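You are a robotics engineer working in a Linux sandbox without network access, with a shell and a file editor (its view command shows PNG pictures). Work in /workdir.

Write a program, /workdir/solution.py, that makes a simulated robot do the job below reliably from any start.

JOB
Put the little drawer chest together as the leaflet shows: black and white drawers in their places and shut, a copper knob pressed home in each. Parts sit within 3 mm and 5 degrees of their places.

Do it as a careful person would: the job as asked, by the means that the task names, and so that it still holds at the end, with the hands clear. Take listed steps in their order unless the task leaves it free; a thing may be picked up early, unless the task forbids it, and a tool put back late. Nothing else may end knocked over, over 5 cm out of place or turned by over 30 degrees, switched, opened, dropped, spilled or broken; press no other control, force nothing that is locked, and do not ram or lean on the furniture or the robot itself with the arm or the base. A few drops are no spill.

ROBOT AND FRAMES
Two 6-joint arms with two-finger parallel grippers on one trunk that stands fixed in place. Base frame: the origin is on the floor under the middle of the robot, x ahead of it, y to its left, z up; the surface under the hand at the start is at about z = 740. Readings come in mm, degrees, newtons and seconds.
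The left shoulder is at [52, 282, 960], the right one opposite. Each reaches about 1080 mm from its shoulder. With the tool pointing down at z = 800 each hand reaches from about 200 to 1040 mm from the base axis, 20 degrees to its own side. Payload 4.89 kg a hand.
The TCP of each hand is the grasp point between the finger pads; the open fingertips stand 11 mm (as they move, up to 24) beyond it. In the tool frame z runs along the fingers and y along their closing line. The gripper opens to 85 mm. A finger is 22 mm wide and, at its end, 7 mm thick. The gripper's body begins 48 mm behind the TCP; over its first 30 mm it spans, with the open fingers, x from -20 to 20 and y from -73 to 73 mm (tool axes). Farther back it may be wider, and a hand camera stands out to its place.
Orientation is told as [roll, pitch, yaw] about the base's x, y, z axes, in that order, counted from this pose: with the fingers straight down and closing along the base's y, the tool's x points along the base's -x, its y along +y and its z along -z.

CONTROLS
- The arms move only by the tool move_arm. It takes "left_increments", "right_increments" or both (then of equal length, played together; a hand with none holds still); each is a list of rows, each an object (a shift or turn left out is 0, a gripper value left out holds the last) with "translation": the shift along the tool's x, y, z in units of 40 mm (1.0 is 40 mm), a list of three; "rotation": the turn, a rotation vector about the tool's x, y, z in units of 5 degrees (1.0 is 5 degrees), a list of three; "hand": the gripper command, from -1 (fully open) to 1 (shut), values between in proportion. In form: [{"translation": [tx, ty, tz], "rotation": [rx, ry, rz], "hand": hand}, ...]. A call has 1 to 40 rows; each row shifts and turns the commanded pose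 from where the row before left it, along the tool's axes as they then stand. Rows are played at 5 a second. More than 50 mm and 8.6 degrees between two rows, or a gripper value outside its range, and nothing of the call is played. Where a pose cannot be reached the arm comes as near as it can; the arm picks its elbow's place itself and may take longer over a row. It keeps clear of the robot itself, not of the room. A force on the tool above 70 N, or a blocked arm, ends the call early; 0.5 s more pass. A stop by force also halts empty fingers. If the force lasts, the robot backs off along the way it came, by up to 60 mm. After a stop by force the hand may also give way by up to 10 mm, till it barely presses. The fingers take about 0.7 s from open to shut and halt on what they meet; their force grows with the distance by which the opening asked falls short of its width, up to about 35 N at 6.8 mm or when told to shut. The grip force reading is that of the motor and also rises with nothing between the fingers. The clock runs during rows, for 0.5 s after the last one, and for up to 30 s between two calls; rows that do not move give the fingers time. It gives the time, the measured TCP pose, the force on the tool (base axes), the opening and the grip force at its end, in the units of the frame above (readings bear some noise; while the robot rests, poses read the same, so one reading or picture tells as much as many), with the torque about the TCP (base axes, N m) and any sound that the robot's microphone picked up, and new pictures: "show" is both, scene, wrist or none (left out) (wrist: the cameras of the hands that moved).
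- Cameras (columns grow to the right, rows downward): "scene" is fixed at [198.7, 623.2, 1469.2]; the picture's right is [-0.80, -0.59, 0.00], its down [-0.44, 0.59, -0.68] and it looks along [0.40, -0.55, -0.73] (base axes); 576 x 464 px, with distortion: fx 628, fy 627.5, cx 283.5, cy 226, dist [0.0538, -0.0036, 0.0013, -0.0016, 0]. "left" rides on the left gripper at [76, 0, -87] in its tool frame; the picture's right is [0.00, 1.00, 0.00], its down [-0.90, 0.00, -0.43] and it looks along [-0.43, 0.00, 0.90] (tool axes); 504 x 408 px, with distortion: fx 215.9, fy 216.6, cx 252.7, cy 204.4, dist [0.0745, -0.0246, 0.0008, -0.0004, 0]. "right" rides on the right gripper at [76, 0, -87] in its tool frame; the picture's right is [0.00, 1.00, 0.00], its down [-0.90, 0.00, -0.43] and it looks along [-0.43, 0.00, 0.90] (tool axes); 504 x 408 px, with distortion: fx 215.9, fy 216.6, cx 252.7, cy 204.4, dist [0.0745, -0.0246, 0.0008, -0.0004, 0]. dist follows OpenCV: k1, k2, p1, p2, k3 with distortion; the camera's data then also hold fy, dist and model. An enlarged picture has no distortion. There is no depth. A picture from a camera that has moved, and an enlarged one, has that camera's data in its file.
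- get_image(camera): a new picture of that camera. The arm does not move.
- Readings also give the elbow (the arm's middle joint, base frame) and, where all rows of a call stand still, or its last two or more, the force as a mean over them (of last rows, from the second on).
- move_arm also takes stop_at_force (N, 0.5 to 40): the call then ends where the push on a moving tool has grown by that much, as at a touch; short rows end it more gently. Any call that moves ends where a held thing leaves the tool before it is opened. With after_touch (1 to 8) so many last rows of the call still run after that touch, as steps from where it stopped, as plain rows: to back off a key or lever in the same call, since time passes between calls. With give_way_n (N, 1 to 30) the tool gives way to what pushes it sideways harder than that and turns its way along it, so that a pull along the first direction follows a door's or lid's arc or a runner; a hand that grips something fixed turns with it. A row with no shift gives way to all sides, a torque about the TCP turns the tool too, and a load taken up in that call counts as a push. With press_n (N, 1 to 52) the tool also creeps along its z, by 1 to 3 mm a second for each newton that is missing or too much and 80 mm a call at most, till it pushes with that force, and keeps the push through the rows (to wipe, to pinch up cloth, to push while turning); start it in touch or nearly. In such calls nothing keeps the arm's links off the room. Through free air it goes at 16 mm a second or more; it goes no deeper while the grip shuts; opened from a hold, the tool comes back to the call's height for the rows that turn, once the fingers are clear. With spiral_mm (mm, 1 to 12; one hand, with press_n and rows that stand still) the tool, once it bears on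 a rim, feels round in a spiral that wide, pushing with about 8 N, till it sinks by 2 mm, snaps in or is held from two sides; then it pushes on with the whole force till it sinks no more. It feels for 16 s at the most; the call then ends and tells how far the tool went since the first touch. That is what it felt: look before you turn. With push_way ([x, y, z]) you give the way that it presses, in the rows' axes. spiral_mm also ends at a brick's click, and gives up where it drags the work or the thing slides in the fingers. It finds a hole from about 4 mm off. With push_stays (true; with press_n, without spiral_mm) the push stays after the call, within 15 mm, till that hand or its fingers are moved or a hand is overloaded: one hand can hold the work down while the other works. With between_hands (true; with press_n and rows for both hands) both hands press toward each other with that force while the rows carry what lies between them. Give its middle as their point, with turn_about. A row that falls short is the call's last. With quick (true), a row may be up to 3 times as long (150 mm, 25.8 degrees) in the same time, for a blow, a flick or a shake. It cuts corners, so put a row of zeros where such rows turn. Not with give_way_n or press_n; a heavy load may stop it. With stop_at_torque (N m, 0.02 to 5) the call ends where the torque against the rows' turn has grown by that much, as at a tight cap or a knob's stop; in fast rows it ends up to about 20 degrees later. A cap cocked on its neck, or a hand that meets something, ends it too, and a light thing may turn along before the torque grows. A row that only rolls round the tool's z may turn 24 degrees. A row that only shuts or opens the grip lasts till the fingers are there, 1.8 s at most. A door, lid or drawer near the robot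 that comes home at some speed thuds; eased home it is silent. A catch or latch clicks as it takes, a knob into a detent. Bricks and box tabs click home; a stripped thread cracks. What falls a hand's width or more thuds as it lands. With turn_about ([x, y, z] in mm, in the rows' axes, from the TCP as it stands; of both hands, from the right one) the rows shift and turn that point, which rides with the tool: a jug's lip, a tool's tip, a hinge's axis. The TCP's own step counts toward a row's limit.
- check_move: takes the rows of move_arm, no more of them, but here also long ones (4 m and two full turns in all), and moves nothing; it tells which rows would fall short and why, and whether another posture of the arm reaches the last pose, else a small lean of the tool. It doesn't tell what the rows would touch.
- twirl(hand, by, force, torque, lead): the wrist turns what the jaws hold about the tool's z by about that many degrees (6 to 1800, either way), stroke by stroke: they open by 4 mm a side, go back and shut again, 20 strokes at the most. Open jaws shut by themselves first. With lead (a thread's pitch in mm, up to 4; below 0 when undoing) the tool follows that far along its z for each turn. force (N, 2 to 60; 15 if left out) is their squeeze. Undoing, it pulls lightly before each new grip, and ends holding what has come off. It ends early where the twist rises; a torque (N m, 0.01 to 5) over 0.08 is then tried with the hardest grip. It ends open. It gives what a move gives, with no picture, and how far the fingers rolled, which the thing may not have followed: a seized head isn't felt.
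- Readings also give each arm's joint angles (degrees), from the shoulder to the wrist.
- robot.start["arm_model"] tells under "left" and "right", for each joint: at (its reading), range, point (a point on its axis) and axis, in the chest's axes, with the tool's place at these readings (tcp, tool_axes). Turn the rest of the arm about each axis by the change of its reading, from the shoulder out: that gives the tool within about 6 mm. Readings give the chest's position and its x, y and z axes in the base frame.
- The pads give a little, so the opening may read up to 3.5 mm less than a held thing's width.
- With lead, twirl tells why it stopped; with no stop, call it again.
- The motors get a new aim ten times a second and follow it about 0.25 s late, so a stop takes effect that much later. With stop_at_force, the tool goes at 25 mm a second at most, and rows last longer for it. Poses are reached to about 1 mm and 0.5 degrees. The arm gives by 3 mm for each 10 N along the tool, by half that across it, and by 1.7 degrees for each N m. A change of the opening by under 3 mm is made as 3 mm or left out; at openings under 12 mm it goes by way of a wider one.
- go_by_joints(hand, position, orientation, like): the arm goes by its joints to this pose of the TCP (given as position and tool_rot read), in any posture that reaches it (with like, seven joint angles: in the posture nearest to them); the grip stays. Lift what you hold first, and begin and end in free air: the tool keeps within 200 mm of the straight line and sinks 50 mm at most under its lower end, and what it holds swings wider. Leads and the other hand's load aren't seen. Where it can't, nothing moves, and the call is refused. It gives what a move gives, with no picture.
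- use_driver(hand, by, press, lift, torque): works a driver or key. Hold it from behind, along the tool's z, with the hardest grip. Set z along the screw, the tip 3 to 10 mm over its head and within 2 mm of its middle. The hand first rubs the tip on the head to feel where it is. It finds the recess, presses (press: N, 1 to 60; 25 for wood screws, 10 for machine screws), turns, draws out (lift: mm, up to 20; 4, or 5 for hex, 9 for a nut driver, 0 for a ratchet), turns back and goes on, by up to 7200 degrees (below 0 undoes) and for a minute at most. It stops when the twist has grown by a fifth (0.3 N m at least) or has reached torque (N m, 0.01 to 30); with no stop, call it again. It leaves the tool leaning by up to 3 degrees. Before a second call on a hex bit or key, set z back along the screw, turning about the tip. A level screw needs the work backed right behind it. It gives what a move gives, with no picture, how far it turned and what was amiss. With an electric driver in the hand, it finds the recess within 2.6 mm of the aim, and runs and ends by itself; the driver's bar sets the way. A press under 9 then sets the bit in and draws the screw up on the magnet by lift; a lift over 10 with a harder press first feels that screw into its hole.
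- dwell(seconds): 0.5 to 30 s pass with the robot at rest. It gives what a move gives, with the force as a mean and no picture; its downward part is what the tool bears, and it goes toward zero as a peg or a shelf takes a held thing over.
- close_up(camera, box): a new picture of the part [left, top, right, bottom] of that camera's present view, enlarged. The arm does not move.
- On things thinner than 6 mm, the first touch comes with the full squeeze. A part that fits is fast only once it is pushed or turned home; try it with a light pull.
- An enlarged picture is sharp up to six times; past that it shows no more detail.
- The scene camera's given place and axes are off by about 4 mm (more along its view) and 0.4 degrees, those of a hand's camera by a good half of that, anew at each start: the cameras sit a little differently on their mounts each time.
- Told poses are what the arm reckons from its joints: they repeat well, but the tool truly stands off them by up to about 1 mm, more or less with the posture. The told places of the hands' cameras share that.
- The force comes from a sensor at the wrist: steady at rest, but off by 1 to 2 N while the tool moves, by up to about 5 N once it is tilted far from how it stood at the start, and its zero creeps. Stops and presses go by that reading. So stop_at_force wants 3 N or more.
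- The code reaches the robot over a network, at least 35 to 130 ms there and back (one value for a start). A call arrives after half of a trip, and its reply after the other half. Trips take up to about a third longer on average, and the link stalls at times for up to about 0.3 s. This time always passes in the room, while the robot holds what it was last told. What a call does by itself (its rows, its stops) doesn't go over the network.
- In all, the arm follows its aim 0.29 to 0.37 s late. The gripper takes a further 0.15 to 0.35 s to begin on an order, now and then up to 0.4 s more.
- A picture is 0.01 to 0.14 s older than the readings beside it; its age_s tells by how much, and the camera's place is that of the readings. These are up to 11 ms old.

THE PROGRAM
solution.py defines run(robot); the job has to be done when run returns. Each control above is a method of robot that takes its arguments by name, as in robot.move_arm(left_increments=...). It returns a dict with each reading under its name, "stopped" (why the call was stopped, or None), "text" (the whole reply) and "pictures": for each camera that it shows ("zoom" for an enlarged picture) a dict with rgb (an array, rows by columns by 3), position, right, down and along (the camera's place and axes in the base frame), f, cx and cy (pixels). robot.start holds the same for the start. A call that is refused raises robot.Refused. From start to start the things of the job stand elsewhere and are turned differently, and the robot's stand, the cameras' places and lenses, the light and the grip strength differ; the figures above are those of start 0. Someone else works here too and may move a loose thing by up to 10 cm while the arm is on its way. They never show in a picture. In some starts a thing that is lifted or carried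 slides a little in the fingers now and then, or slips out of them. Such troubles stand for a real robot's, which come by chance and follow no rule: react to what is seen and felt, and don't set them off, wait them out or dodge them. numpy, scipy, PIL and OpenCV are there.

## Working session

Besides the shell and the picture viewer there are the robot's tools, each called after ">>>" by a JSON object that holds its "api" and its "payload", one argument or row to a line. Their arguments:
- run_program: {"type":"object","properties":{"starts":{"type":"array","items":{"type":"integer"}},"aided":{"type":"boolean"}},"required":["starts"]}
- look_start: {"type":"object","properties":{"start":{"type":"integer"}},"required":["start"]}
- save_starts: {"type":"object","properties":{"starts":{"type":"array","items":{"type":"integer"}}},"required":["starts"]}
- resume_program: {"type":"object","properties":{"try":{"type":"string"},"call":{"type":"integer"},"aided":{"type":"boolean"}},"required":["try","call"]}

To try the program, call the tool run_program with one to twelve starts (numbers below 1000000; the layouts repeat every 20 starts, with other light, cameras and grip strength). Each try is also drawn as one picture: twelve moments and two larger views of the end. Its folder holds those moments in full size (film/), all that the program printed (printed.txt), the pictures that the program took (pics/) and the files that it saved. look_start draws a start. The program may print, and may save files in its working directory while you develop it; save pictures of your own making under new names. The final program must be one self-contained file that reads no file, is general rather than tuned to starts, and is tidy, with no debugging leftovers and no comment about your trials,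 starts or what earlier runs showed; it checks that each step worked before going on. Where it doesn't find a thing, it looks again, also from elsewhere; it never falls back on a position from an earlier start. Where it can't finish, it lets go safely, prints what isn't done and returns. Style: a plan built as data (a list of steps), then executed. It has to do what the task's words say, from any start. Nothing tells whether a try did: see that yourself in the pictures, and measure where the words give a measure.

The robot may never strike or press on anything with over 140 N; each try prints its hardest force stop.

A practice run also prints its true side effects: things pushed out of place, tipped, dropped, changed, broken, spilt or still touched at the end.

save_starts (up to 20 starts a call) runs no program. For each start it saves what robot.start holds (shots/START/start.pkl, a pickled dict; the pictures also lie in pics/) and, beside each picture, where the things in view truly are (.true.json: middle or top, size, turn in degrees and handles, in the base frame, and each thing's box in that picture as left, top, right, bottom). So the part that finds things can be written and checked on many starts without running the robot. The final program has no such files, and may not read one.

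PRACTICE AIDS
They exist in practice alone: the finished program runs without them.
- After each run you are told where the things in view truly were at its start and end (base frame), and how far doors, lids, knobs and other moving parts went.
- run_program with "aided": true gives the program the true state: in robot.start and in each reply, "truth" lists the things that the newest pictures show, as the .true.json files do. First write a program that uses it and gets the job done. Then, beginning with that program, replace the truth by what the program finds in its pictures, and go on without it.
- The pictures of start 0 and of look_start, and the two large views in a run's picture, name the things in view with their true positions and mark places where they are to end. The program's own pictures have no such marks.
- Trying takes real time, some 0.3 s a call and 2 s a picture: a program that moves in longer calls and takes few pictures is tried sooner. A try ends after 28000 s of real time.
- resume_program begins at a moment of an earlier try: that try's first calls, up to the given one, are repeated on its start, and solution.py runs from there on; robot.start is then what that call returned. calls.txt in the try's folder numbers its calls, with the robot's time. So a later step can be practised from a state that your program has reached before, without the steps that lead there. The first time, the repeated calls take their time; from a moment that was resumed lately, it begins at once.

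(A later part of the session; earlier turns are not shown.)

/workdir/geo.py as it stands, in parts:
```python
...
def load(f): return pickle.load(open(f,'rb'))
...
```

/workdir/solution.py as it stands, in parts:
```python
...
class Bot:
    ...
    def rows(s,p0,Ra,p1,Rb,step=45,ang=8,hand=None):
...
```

View /workdir/v/m.png

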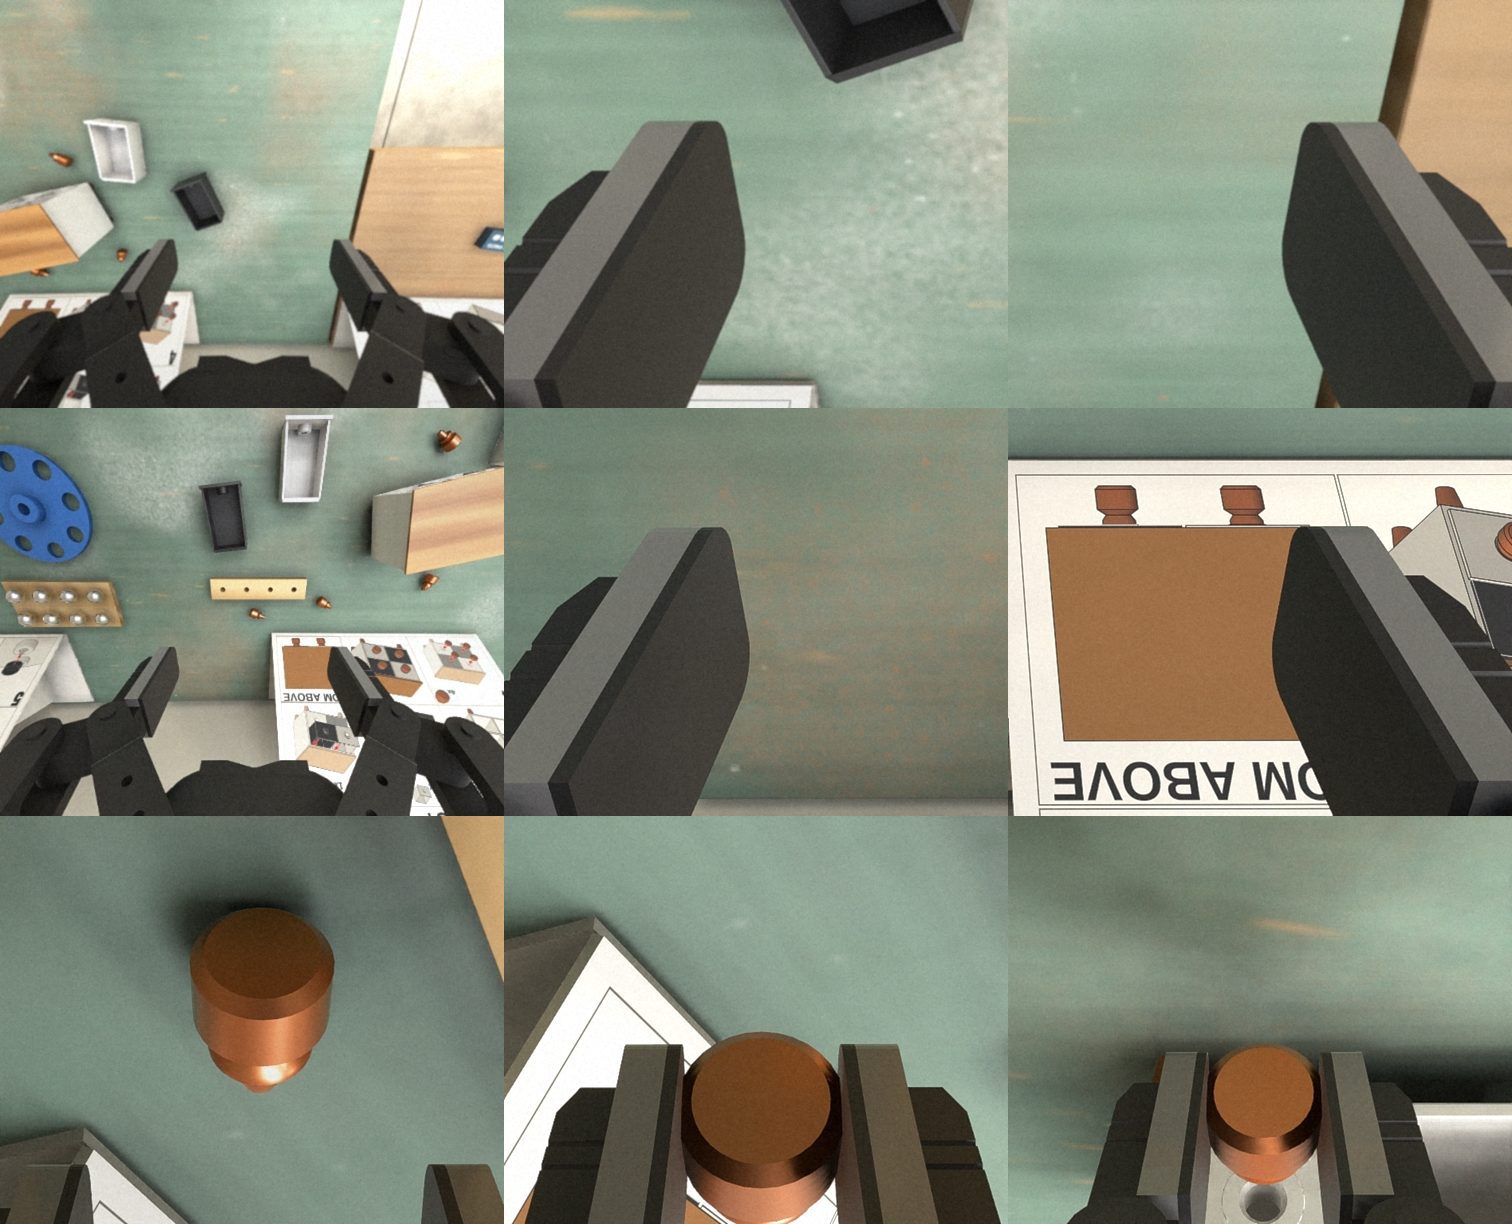

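```bash
cd /workdir; python - <<'E'
import pickle,numpy as np
d=pickle.load(open('shots/0/start.pkl','rb'))
print(d.keys())
for h in ('left','right'):
    m=d['arm_model'][h]
    for k,v in m.items():
        if isinstance(v,list) and isinstance(v[0],dict):
            for j in v: print(j)
        else: print(k,v)
print(d['text'][:1500])
E
head -c 1500 runs/009_start19/calls.txt; cat runs/009_start19/printed.txt | cut -c1-260 | tail -32
```

```text
dict_keys(['stopped', 'text', 't', 'left_position', 'left_tool_rot', 'left_ft_force', 'left_wrist_torque', 'left_finger_gap', 'left_finger_force', 'left_joint angles', 'left_elbow', 'right_position', 'right_tool_rot', 'right_ft_force', 'right_wrist_torque', 'right_finger_gap', 'right_finger_force', 'right_joint angles', 'right_elbow', 'chest position', 'chest axes', 'pictures', 'arm_model'])
at [3.13, 14.06, 0.0, 85.76, 99.84, 90.01, 3.12]
range [[-170.0, 170.0], [-95.0, 112.0], [0.0, 0.0], [2.0, 164.0], [-66.0, 273.0], [-170.0, 170.0], [-175.0, 175.0]]
point [[60.0, 420.0, 0.0], [52.5, 282.2, 0.0], [52.5, 282.2, 0.0], [162.8, 407.4, 412.3], [548.4, 386.3, 345.4], [541.5, 259.5, 345.4], [641.4, 254.0, 245.4]]
axis [[0.0, 0.0, -1.0], [0.0546, 0.9985, 0.0], [0.0, 0.0, 0.0], [0.0546, 0.9985, 0.0], [-0.0546, -0.9985, 0.0], [0.9985, -0.0546, 0.0003], [-0.0003, -0.0001, 1.0]]
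slides [False, False, False, False, False, False, False]
tcp [641.4, 254.0, 103.4]
tool_axes [[-1.0, 0.0001, -0.0003], [0.0001, 1.0, 0.0001], [0.0003, 0.0001, -1.0]]
at [16.73, 7.54, 0.0, 88.35, 95.87, 89.99, 16.72]
range [[-170.0, 170.0], [-95.0, 112.0], [0.0, 0.0], [2.0, 164.0], [-66.0, 273.0], [-170.0, 170.0], [-175.0, 175.0]]
point [[60.0, -420.0, 0.0], [20.3, -287.8, 0.0], [20.3, -287.8, 0.0], [111.4, -397.3, 421.3], [484.8, -285.0, 381.1], [448.3, -163.4, 381.1], [544.0, -134.6, 281.1]]
axis [[0.0, 0.0, 1.0], [-0.2878, 0.9577, 0.0], [0.0, 0.0, 0.0], [-0.2878, 0.9577, 0.0], [0.2878, -0.9577, 0.0], [-0.9577, -0.2878, 0.0002], [-0.0003, 0.0001, -1.0]]
slides [False, False, False, False, False, False, False]
tcp [544.0, -134.6, 139.1]
tool_axes [[-1.0, -0.0001, 0.0003], [-0.0001, 1.0, 0.0001], [-0.0003, 0.0001, -1.0]]
t: 0.0
left_position: [641.4, 254.0, 1063.4]
left_tool_rot: [0.0, 0.0, 0.0]
left_ft_force: [0.0, 0.0, 0.0]
left_wrist_torque: [0.0, 0.0, 0.0]
left_finger_gap: 85.3
left_finger_force: 0.0
left_joint angles: [3.1, 14.1, 0.0, 85.8, 99.8, 90.0, 3.1]
left_elbow: [162.8, 406.9, 1372.0]
right_position: [544.0, -134.7, 1099.1]
right_tool_rot: [0.0, 0.0, 0.0]
right_ft_force: [0.0, 0.0, 0.0]
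right_wrist_torque: [0.0, 0.0, 0.0]
right_finger_gap: 85.3
right_finger_force: 0.1
right_joint angles: [16.7, 7.5, 0.0, 88.3, 95.9, 90.0, 16.7]
right_elbow: [111.0, -397.0, 1381.0]
chest position: [-0.0, -0.2, 960.0]
chest axes: [[1.0, 0.0, 0.0], [0.0, 1.0, 0.0], [0.0, 0.0, 1.0]]
1 1.5 s move_arm
2 3.2 s move_arm
3 3.2 s get_image
4 3.4 s close_up
5 3.5 s close_up
6 3.6 s get_image
7 3.8 s close_up
8 3.9 s close_up
9 5.8 s move_arm
10 6.8 s dwell
11 6.9 s get_image
12 7.0 s close_up
13 9.3 s move_arm
14 10.4 s dwell
15 10.5 s get_image
16 10.6 s close_up
17 14.3 s move_arm
18 15.4 s dwell
19 15.4 s get_image
20 15.6 s close_up
21 20.6 s move_arm
22 21.6 s dwell
23 21.7 s get_image
24 21.8 s close_up
25 25.1 s move_arm
26 26.2 s dwell
27 26.3 s get_image
28 26.4 s close_up
29 30.3 s move_arm
30 31.3 s dwell
31 32.2 s move_arm
32 34.3 s move_arm
33 35.2 s move_arm
34 36.5 s move_arm
35 37.4 s move_arm
36 38.4 s dwell
37 39.3 s move_arm
38 42.8 s move_arm
39 44.1 s move_arm
40 45.2 s move_arm
41 46.8 s move_arm
42 48.1 s move_arm
43 51.4 s move_arm
44 52.5 s move_arm
45 54.0 s move_arm
46 54.1 s get_image
47 56.4 s move_arm
48 57.7 s move_arm
49 57.8 s get_image
50 57.9 s close_up
51 59.4 s move_arm
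52 60.4 s dwell
53 61.3 s move_arm
54 62.8 s move_arm
55 64.0 s move_arm
56 64.1 s close_up
57 64.2 s get_image
58 66.3 s move_arm
59 67.8 s move_arm
60 68.8 s move_arm
61 69.8 s dwell
62 70.7 s move_arm
63 70.8 s close_up
64 73.7 s move_arm
65 81.2 s move_arm
66 82.1 s move_arm
67 83.2 s dwell
68 84.0 s move_arm
69 84.1 s get_image
70 84.2 s get_image
71 87.2 s move_arm
72 88.6 s move_arm
73 89.9 s move_arm
74 91.2 s move_arm
75 92.5 s move_arm
76 93.8 s move_arm
77 95.2 s move_arm
78 96.5 s move_arm
79 97.8 s move_arm
80 99.3 s move_arm
81 100.6 s move_arm
grip 34.3 [476.0, -89.3, 771.7] [0.0, -24.9, -0.1] F [-0.4, -0.2, 2.3] T [0.06, -0.11, 0.02] gap 56.4 37.9 []
pre 39.3 [457.8, 39.7, 792.0] [0.1, -25.0, 13.0] F [-0.5, -0.1, 0.8] T [-0.02, -0.05, -0.01] gap 56.4 37.6 []
in 42.8 [511.6, 52.5, 793.3] [0.1, -24.9, 13.0] F [-0.5, 0.2, 0.7] T [-0.04, -0.05, -0.02] gap 56.4 37.7 []
push 51.4 [507.3, 51.5, 799.8] [0.2, -45.0, 12.9] F [-1.3, -0.4, 1.9] T [0.0, 0.0, 0.0] gap 0.0 30.4 []
[('chest', [574.0, 99.0, 798.0], -76.0, 0), ('black', [547.0, 348.0, 762.0], -69.0, 90), ('white', [453.0, 224.0, 762.0], -95.0, 90), ('white', [577.0, 68.0, 782.0], -76.0, 90), ('black', [568.0, -203.0, 762.0], -84.0, 90), ('coppe', [722.0, -18.0, 750.0], 60.
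at 61.3 [739.1, -168.5, 767.9] [0.0, -30.1, 67.1] F [-1.1, 0.5, 0.7] T [0.0, -0.14, -0.11] gap 40.0 0.1 []
grip 62.8 [739.1, -168.6, 767.9] [0.0, -30.1, 66.6] F [-0.9, 0.2, 0.9] T [0.01, -0.12, -0.09] gap 20.0 38.1 []
[('chest', [574.0, 99.0, 798.0], -76.0, 0), ('black', [547.0, 348.0, 762.0], -69.0, 90), ('white', [453.0, 224.0, 762.0], -95.0, 90), ('white', [577.0, 68.0, 782.0], -76.0, 90), ('black', [568.0, -203.0, 762.0], -84.0, 90), ('coppe', [722.0, -18.0, 750.0], 60.
pre 70.7 [478.4, 43.5, 797.5] [-0.2, -30.1, 14.1] F [-0.6, -0.1, 1.2] T [-0.02, -0.05, -0.03] gap 20.0 37.6 []
back 84.0 [646.4, 85.4, 794.5] [0.0, 14.9, 14.0] F [0.0, 0.6, -0.3] T [-0.09, 0.01, 0.03] gap 40.0 0.0 []
-3 [-90.4 -30.7  57.9] [ 67.  -30.7  54.5] span 157.4 [-0.   0.3  0.8] [0.3, -29.8, 13.8] [0.0, 14.9, 14.0] []
0 [-86.8 -30.4  58. ] [ 67.  -30.7  54.5] span 153.8 [-0.8  0.7  1.1] [0.3, -29.8, 13.8] [0.0, 14.9, 14.0] []
2 [-85.4 -30.8  58.2] [ 67.  -30.7  54.5] span 152.3 [-1.   1.1  1.6] [0.3, -29.8, 13.8] [0.0, 14.9, 14.0] []
4 [-83.4 -30.6  58.4] [ 67.1 -30.7  54.6] span 150.4 [-1.7 -0.2  1.1] [0.3, -29.8, 13.8] [0.0, 14.9, 14.1] []
6 [-81.8 -30.6  58.5] [ 67.6 -30.8  54.7] span 149.4 [-3.4  0.7  1.3] [0.3, -29.7, 13.9] [0.0, 14.8, 14.1] []
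8 [-80.2 -30.5  58.4] [ 68.3 -31.   54.9] span 148.5 [-5.6 -0.4  1.7] [0.3, -29.6, 13.8] [0.0, 14.7, 14.0] []
10 [-78.5 -30.6  58.5] [ 68.9 -31.1  54.8] span 147.5 [-6.7 -0.5  1.3] [0.3, -29.6, 13.8] [0.0, 14.6, 14.0] []
12 [-76.7 -30.7  58.6] [ 69.7 -30.9  55. ] span 146.4 [-8.9 -0.2  1.5] [0.3, -29.5, 13.8] [0.0, 14.5, 14.1] []
14 [-75.6 -30.6  58.6] [ 70.2 -30.8  55.1] span 145.8 [-10.8   0.3   1.3] [0.3, -29.4, 13.9] [0.0, 14.4, 14.1] []
16 [-74.1 -30.5  58.5] [ 70.8 -30.7  55.1] span 144.8 [-13.    0.    2.1] [0.3, -29.3, 13.9] [0.0, 14.2, 14.1] []
18 [-71.9 -30.5  58.8] [ 70.3 -30.8  55.2] span 142.2 [-10.6   0.2   1.8] [0.3, -29.4, 13.9] [0.0, 14.3, 14.1] ['heard: snap']
20 [-70.5 -30.5  58.7] [ 70.6 -30.8  55.2] span 141.1 [-12.5   0.7   1.9] [0.3, -29.3, 13.9] [0.1, 14.3, 14.1] []
23 [-68.7 -30.6  58.7] [ 72.2 -30.6  55.2] span 141.0 [-16.1  -0.    2.6] [0.2, -29.2, 13.8] [0.1, 14.0, 14.2] []
26 [-66.8 -30.2  58.7] [ 73.9 -30.5  55.6] span 140.7 [-20.5  -0.4   2.7] [0.2, -29.0, 13.9] [0.0, 13.7, 14.2] []
29 [-65.1 -29.9  58.5] [ 75.6 -30.5  56.2] span 140.6 [-24.3  -0.5   3. ] [0.2, -28.8, 14.0] [0.0, 13.5, 14.1] []
32 [-63.6 -29.9  58.3] [ 77.  -30.   56.7] span 140.6 [-28.1  -0.3   4. ] [0.1, -28.6, 14.0] [0.0, 13.2, 14.2] []
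35 [-62.  -29.8  58.4] [ 77.8 -30.3  57.3] span 139.8 [-31.7  -0.6   4.5] [0.1, -28.4, 14.0] [0.0, 13.0, 14.2] []
38 [-58.8 -29.9  58.1] [ 78.  -30.4  57.4] span 136.7 [-32.   -1.    5.1] [0.0, -28.4, 14.1] [0.0, 13.0, 14.2] []
41 [-57.2 -29.8  58.3] [ 79.5 -30.   57.8] span 136.7 [-36.   -0.7   5.6] [0.1, -28.3, 14.1] [0.0, 12.8, 14.2] []
44 [-55.2 -29.5  58.1] [ 81.1 -29.8  58. ] span 136.3 [-41.   -1.8   5.9] [0.0, -28.2, 14.1] [0.0, 12.5, 14.2] []
[('chest', [590.0, 104.0, 799.0], -76.0, 2), ('black', [547.0, 348.0, 762.0], -69.0, 90), ('white', [453.0, 224.0, 762.0], -95.0, 90), ('white', [593.0, 73.0, 783.0], -76.0, 92), ('black', [568.0, -203.0, 762.0], -84.0, 90), ('coppe', [722.0, -18.0, 750.0], 60
```

```bash
cd /workdir; mkdir -p src; cat > src/a_base.py <<'E'
"""Puts the little drawer chest together: four drawers into the frame, then a knob into each.

Lengths are in mm, angles in degrees, forces in newtons. Places are 4 x 4 frames in the robot's base
frame. A hand's frame has its origin at the TCP, z toward the wrist and x away from its camera. The
frames of the chest and the drawers lie under their middles with x from front to back; a knob's frame
lies at its middle with x toward the peg.
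"""
import itertools
from dataclasses import dataclass

import cv2
import numpy as np
from numpy.linalg import inv, norm
from scipy.spatial.transform import Rotation

TABLE = 740.0
SIDES = {"left": 1, "right": -1}
OTHER = {"left": "right", "right": "left"}
HAND_TO_TOOL = np.diag([-1.0, 1.0, -1.0])


class Trouble(Exception):
    """A step did not go as it should."""


# ---------------------------------------------------------------- frames

def frame(x=0.0, y=0.0, z=0.0, roll=0.0, pitch=0.0, yaw=0.0):
    place = np.eye(4)
    place[:3, :3] = Rotation.from_euler("xyz", [roll, pitch, yaw], degrees=True).as_matrix()
    place[:3, 3] = x, y, z
    return place


def figures(place):
    """The six figures that frame() takes."""
    return np.r_[place[:3, 3], Rotation.from_matrix(place[:3, :3]).as_euler("xyz", degrees=True)]


def apply(place, points):
    return np.asarray(points, float) @ place[:3, :3].T + place[:3, 3]


def wrap(angle):
    return (angle + 180.0) % 360.0 - 180.0


def apart(a, b):
    """The distance and the angle between two frames."""
    turn = Rotation.from_matrix(a[:3, :3].T @ b[:3, :3])
    return norm(a[:3, 3] - b[:3, 3]), np.degrees(turn.magnitude())


def raised(place, by):
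    return frame(z=by) @ place


E
cat > src/b_arm.py <<'E'
# ---------------------------------------------------------------- the shape of the arms

def fingertip(gap):
    """How far the fingertips stand beyond the TCP at this opening."""
    return np.sqrt(57.15 ** 2 - (gap / 2 - 4.9) ** 2) - 32.8


def hand_spheres(gap):
    """Rows of x, y, z and radius that cover the gripper and its camera."""
    tip, y = -fingertip(gap), gap / 2
    elbow = np.array([y + 25, tip + 50])
    root = np.array([55 + gap / 12, 64 + gap / 3.6])
    half = [(x, y + 3.5, tip + z, 3.5) for x in (-7.5, 0, 7.5) for z in (3.5, 9, 15, 21, 27, 34)]
    half += [(x, y + 9, tip + z, 5) for x in (-4, 4) for z in (20, 28, 36)]
    half += [(x, y + 8, tip + 45, 8) for x in (-7, 7)]
    half += [(x, *(elbow + share * (root - elbow)), 8) for x in (-7, 7) for share in (0, 0.33, 0.67, 1)]
    half += [(x, y / 2 + 10, tip / 2 + 62, 12) for x in (-8, 8)] + [(0, 25, 90, 24)]
    whole = [(0, 0, 115, 43), (0, 0, 155, 43), (0, 0, 195, 45), (-84, 0, 102, 25), (-55, 0, 125, 22)]
    return np.array(half + [(x, -y, z, r) for x, y, z, r in half] + whole)


def heading(side, place):
    """The direction of the arm's plane, in degrees, with the hand at this place."""
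    x, y, _ = apply(place, [0, 0, 242]) - [60, 420 * SIDES[side], 0]
    return np.degrees(np.arctan2(y, x) + SIDES[side] * np.arcsin(134 / max(np.hypot(x, y), 134)))


def arm_spheres(side, place):
    """Spheres that cover the links with the hand at this place, or None if it is out of reach."""
    up, back = np.array([0.0, 0.0, 1.0]), place[:3, 2]
    ahead, across = frame(yaw=heading(side, place))[:3, :2].T
    inward = -SIDES[side] * across
    base, wrist = np.array([60, 420 * SIDES[side], 960]), apply(place, [0, 0, 242])
    link = np.cross(across, back)
    link /= norm(link)
    fore = wrist - 100 * link - 134 * inward
    span = norm(fore - base)
    if not 230 < span < 800 or link @ place[:3, 0] < np.cos(np.radians(168)) or abs(across @ back) > 0.9:
        return None
    rise = np.arctan2((fore - base) @ up, (fore - base) @ ahead)
    rise += np.arccos((425 ** 2 + span ** 2 - 392 ** 2) / (2 * 425 * span))
    elbow = base + 425 * (np.cos(rise) * ahead + np.sin(rise) * up)
    links = [(wrist - 20 * back, wrist + 25 * back, 48, 2), (wrist - 50 * link, wrist - 120 * link, 48, 3),
             (fore + 80 * inward, fore - 10 * inward, 48, 3), (fore, elbow, 50, 8),
             (elbow + 138 * inward, base + 138 * inward, 65, 6)]
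    return np.array([(*point, radius) for a, b, radius, count in links for point in np.linspace(a, b, count)])


def placed(place, spheres):
    return np.c_[apply(place, spheres[:, :3]), spheres[:, 3]]


def tween(side, places, step, turn):
    """Frames along straight legs through these places; the hand never turns past the end of its wrist."""
    marks = [figures(place) for place in places]
    for mark, place in zip(marks, places):
        mark[5] = heading(side, place) + wrap(mark[5] - heading(side, place))
    legs = []
    for a, b in zip(marks, marks[1:]):
        count = int(max(norm(b[:3] - a[:3]) / step, norm(b[3:] - a[3:]) / turn)) + 1
        legs += [frame(*mark) for mark in np.linspace(a, b, count + 1)]
    return legs


E
cat > src/x_collect.py <<'E'
import pickle
class Bot:
    def __init__(s,robot): s.robot=robot; s.last=robot.start
    def pose(s,h): return frame(*s.last[h+'_position'],*s.last[h+'_tool_rot'])
    def go(s,h,*path,gap=None,step=40,turn=7.5,**kw):
        P=tween(h,[s.pose(h),*path],step,turn); rows=[]
        for a,b in zip(P,P[1:]):
            d=inv(a)@b
            rows.append({'translation':list(HAND_TO_TOOL@d[:3,3]/40),'rotation':list(HAND_TO_TOOL@Rotation.from_matrix(d[:3,:3]).as_rotvec(degrees=True)/5)})
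            if gap is not None: rows[-1]['hand']=1-gap/42.5
        rows+=[{}]*2
        for i in range(0,len(rows),40):
            s.last=s.robot.move_arm(**{h+'_increments':rows[i:i+40]},**kw)
            if s.last['stopped']: print('STOP',s.last['stopped'])
        print(h,np.round(apart(s.pose(h),path[-1]),1),s.last[h+'_joint angles'],np.round(heading(h,path[-1]),1),[l[:150] for l in s.last['text'].split('\n') if not l.startswith(('left','right','chest','t:'))])
def run(robot):
    b=Bot(robot); D={'over':[],'zoom':[],'fing':{},'truth':[]}
    def zoom(h,box):
        r=robot.close_up(camera=h,box=[int(x) for x in box]); p=r['pictures']['zoom']; p['hand']=b.pose(h); p['side']=h; p['gap']=b.last[h+'_finger_gap']; p['box']=box
        for t in r.get('truth',[]):
            if not any(o['name']==t['name'] and o['centre']==t['centre'] for o in D['truth']): D['truth'].append(t)
        return p,r.get('truth',[])
    for h,s in sorted(SIDES.items(),key=lambda k:-abs(b.pose(k[0])[1,3])): b.go(h,frame(380,600*s,1080))
    done={}
    for h,s in SIDES.items():
        D['fing'][h]=[zoom(h,bx)[0] for bx in ([125,215,225,296],[280,215,380,296],[112,160,392,387])]
        for x,y in ((500,330),(500,110),(720,110),(720,330)):
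            b.go(h,frame(x,y*s,1060))
            p,T=zoom(h,[84,0,420,272]); D['over'].append(p)
            raw=robot.start['pictures'][h]
            for t in T:
                r={'chest frame':110,'copper knob':35,'knob block':110}.get(t['name'],75 if 'mini drawer' in t['name'] else 0)
                key=(t['name'],*t['centre'])
                if not r or done.get(key,0)>=2: continue
                d=np.array(t['centre'])-p['position']; z=d@p['along']; u=raw['cx']+raw['f']*(d@p['right'])/z; v=raw['cy']+raw['f']*(d@p['down'])/z
                if not(110<u<394 and 25<v<215): continue
                w=max(raw['f']*r/z,34); 
                v=np.clip(v,w,408-w)
                q,_=zoom(h,[u-w*1.235,v-w,u+w*1.235,v+w]); q['thing']=t; D['zoom'].append(q); done[key]=done.get(key,0)+1
        b.go(h,frame(380,600*s,1080))
    pickle.dump(D,open('data.pkl','wb'))
E
cat src/a_base.py src/b_arm.py src/x_collect.py > solution.py
```

```text
(no output)
```

>>> {"api": "run_program", "payload": {
  "starts": [100,101],
  "aided": true
}}

```text
start 100: the program ran to its end; ended at 34 s after 46 calls; force stops 0; side effects: none; picture: runs/010_start100/film.png
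truly, at the start (base frame, mm): chest frame middle [468.0, 79.0, 798.0], turned 97.0 degrees; black mini drawer middle [674.0, 332.0, 762.0], turned -85.0 degrees; white mini drawer middle [525.0, 273.0, 762.0], turned -94.0 degrees; white mini drawer middle [492.0, -56.0, 762.0], turned -66.0 degrees; black mini drawer middle [562.0, -186.0, 762.0], turned -80.0 degrees; copper knob middle [596.0, 47.0, 750.0], turned 173.0 degrees; copper knob middle [594.0, -107.0, 750.0], turned -146.0 degrees; copper knob middle [691.0, 163.0, 750.0], turned -15.0 degrees; copper knob middle [603.0, 104.0, 750.0], turned -36.0 degrees; knob block middle [690.0, -150.0, 748.0], turned -90.0 degrees; steel ball middle [702.0, -451.0, 762.0], turned 90.0 degrees; steel ball middle [748.0, -451.0, 762.0], turned 90.0 degrees; steel ball middle [702.0, -497.0, 762.0], turned 90.0 degrees; steel ball middle [748.0, -497.0, 762.0], turned 90.0 degrees; drawer chest leaflet middle [877.0, 91.0, 873.0], turned -85.0 degrees; ball cage middle [560.0, -510.0, 752.0], turned -80.0 degrees
truly, at the end (base frame, mm): chest frame middle [468.0, 79.0, 798.0], turned 97.0 degrees; black mini drawer middle [674.0, 332.0, 762.0], turned -85.0 degrees; white mini drawer middle [525.0, 273.0, 762.0], turned -94.0 degrees; white mini drawer middle [492.0, -56.0, 762.0], turned -66.0 degrees; black mini drawer middle [562.0, -186.0, 762.0], turned -80.0 degrees; copper knob middle [596.0, 47.0, 750.0], turned 173.0 degrees; copper knob middle [594.0, -107.0, 750.0], turned -146.0 degrees; copper knob middle [691.0, 163.0, 750.0], turned -15.0 degrees; copper knob middle [603.0, 104.0, 750.0], turned -36.0 degrees; ball cage middle [560.0, -510.0, 752.0], turned -80.0 degrees; turntable base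 middle [570.0, -760.0, 778.0], turned -90.0 degrees
left [0.4 0.1] [-50.8, -20.5, 0.0, 115.8, 95.3, 89.9, -50.7] 50.8 []
right [0.6 0.1] [-50.7, -20.4, 0.0, 115.8, 95.3, 90.0, -50.7] -50.8 []
left [0.4 0.1] [-5.8, -7.5, 0.0, 109.2, 101.8, 90.0, -5.8] 5.8 []
left [0.5 0.4] [20.7, 5.3, 0.0, 96.6, 101.5, 89.9, 20.8] -20.8 []
left [0.9 0.1] [14.6, 31.9, 0.0, 60.7, 92.8, 90.0, 14.6] -14.6 []
left [0.6 0.1] [-3.8, 22.5, 0.0, 75.0, 97.6, 90.0, -3.8] 3.8 []
left [0.9 0.2] [-51.0, -20.6, 0.0, 115.9, 95.3, 89.9, -50.9] 50.8 []
right [0.9 0.1] [-5.9, -7.5, 0.0, 109.0, 101.5, 90.0, -5.9] -5.8 []
right [0.4 0.1] [20.8, 5.1, 0.0, 96.8, 101.8, 90.0, 20.8] 20.8 []
right [0.8 0.3] [14.5, 31.8, 0.0, 60.9, 92.9, 89.9, 14.5] 14.6 []
right [0.5 0.3] [-3.9, 22.5, 0.0, 74.8, 97.6, 89.8, -3.9] -3.8 []
right [2.4 0.2] [-50.5, -20.4, 0.0, 115.4, 94.9, 90.2, -50.5] -50.8 []

start 101: the program ran to its end; ended at 34 s after 46 calls; force stops 0; side effects: none; picture: runs/010_start101/film.png
truly, at the start (base frame, mm): chest frame middle [554.0, 46.0, 798.0], turned 58.0 degrees; black mini drawer middle [438.0, 297.0, 762.0], turned -52.0 degrees; white mini drawer middle [609.0, 215.0, 762.0], turned -112.0 degrees; white mini drawer middle [525.0, -106.0, 762.0], turned -96.0 degrees; black mini drawer middle [474.0, -227.0, 762.0], turned -97.0 degrees; copper knob middle [747.0, 150.0, 750.0], turned 143.0 degrees; copper knob middle [543.0, -321.0, 750.0], turned -179.0 degrees; copper knob middle [715.0, -22.0, 750.0], turned -83.0 degrees; copper knob middle [748.0, -131.0, 750.0], turned -173.0 degrees; steel ball middle [702.0, -501.0, 762.0], turned 90.0 degrees; knob block middle [690.0, -200.0, 748.0], turned -90.0 degrees; steel ball middle [748.0, -501.0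, 762.0], turned 90.0 degrees; steel ball middle [702.0, -547.0, 762.0], turned 90.0 degrees; ball cage middle [560.0, -560.0, 752.0], turned -80.0 degrees
truly, at the end (base frame, mm): chest frame middle [554.0, 46.0, 798.0], turned 58.0 degrees; black mini drawer middle [438.0, 297.0, 762.0], turned -52.0 degrees; white mini drawer middle [609.0, 215.0, 762.0], turned -112.0 degrees; white mini drawer middle [525.0, -106.0, 762.0], turned -96.0 degrees; black mini drawer middle [474.0, -227.0, 762.0], turned -97.0 degrees; copper knob middle [747.0, 150.0, 750.0], turned 143.0 degrees; copper knob middle [543.0, -321.0, 750.0], turned -179.0 degrees; copper knob middle [715.0, -22.0, 750.0], turned -83.0 degrees; copper knob middle [748.0, -131.0, 750.0], turned -173.0 degrees; ball cage middle [560.0, -560.0, 752.0], turned -80.0 degrees; turntable base middle [570.0, -810.0, 778.0], turned -90.0 degrees
right [0.6 0.1] [-50.8, -20.5, 0.0, 115.9, 95.3, 90.1, -50.9] -50.8 []
left [0.7 0. ] [-50.7, -20.4, 0.0, 115.7, 95.3, 90.0, -50.7] 50.8 []
left [0.6 0.1] [-5.8, -7.5, 0.0, 109.2, 101.7, 90.0, -5.7] 5.8 []
left [1.1 0.1] [20.8, 5.0, 0.0, 96.9, 101.9, 90.0, 20.9] -20.8 []
left [0.9 0.5] [14.6, 32.0, 0.0, 60.7, 92.8, 90.0, 14.2] -14.6 []
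left [0.6 0.1] [-3.9, 22.5, 0.0, 74.9, 97.5, 89.8, -3.9] 3.8 []
left [2.  0.1] [-50.8, -20.7, 0.0, 115.7, 95.0, 90.1, -50.8] 50.8 []
right [0.6 0.1] [-5.8, -7.5, 0.0, 109.1, 101.6, 90.1, -5.9] -5.8 []
right [1.1 0.5] [20.6, 5.1, 0.0, 96.7, 101.7, 89.8, 21.0] 20.8 []
right [0.7 0.2] [14.5, 32.0, 0.0, 60.5, 92.4, 89.8, 14.5] 14.6 []
right [1.3 0.4] [-3.8, 22.5, 0.0, 74.8, 97.8, 90.1, -3.9] -3.8 []
right [0.6 0.2] [-50.7, -20.6, 0.0, 115.8, 95.4, 90.0, -50.8] -50.8 []
```

```bash
cd /workdir; cat > sheet.py <<'E'
import numpy as np, cv2
def sheet(ims,n,out='v/m.png',scale=1):
    ims=[cv2.resize(i,None,fx=scale,fy=scale,interpolation=cv2.INTER_AREA) if scale!=1 else i for i in ims]
    h=max(i.shape[0] for i in ims); w=max(i.shape[1] for i in ims)
    W=np.zeros((h*((len(ims)+n-1)//n),w*n,3),'u1')
    for k,i in enumerate(ims): W[h*(k//n):h*(k//n)+i.shape[0],w*(k%n):w*(k%n)+i.shape[1]]=i if i.ndim==3 else i[...,None]
    cv2.imwrite(out,W[:,:,::-1])
E
python - <<'E'
import pickle
from sheet import *
D=pickle.load(open('runs/010_start100/data.pkl','rb'))
print(len(D['zoom']),[ (p['rgb'].shape,p['f'],p['cx'],p['cy']) for p in D['over'][:1]+D['zoom'][:3]])
sheet([p['rgb'] for p in D['over']]+[p['rgb'] for p in D['zoom']][:12],4,scale=.75)
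E
```

```text
20 [((408, 504, 3), 336.0, 252.7, 304.1), ((408, 504, 3), 1075.3, 407.7, 410.1), ((408, 504, 3), 1321.6, 1092.7, 254.5), ((408, 504, 3), 1312.5, 915.0, 236.5)]
```

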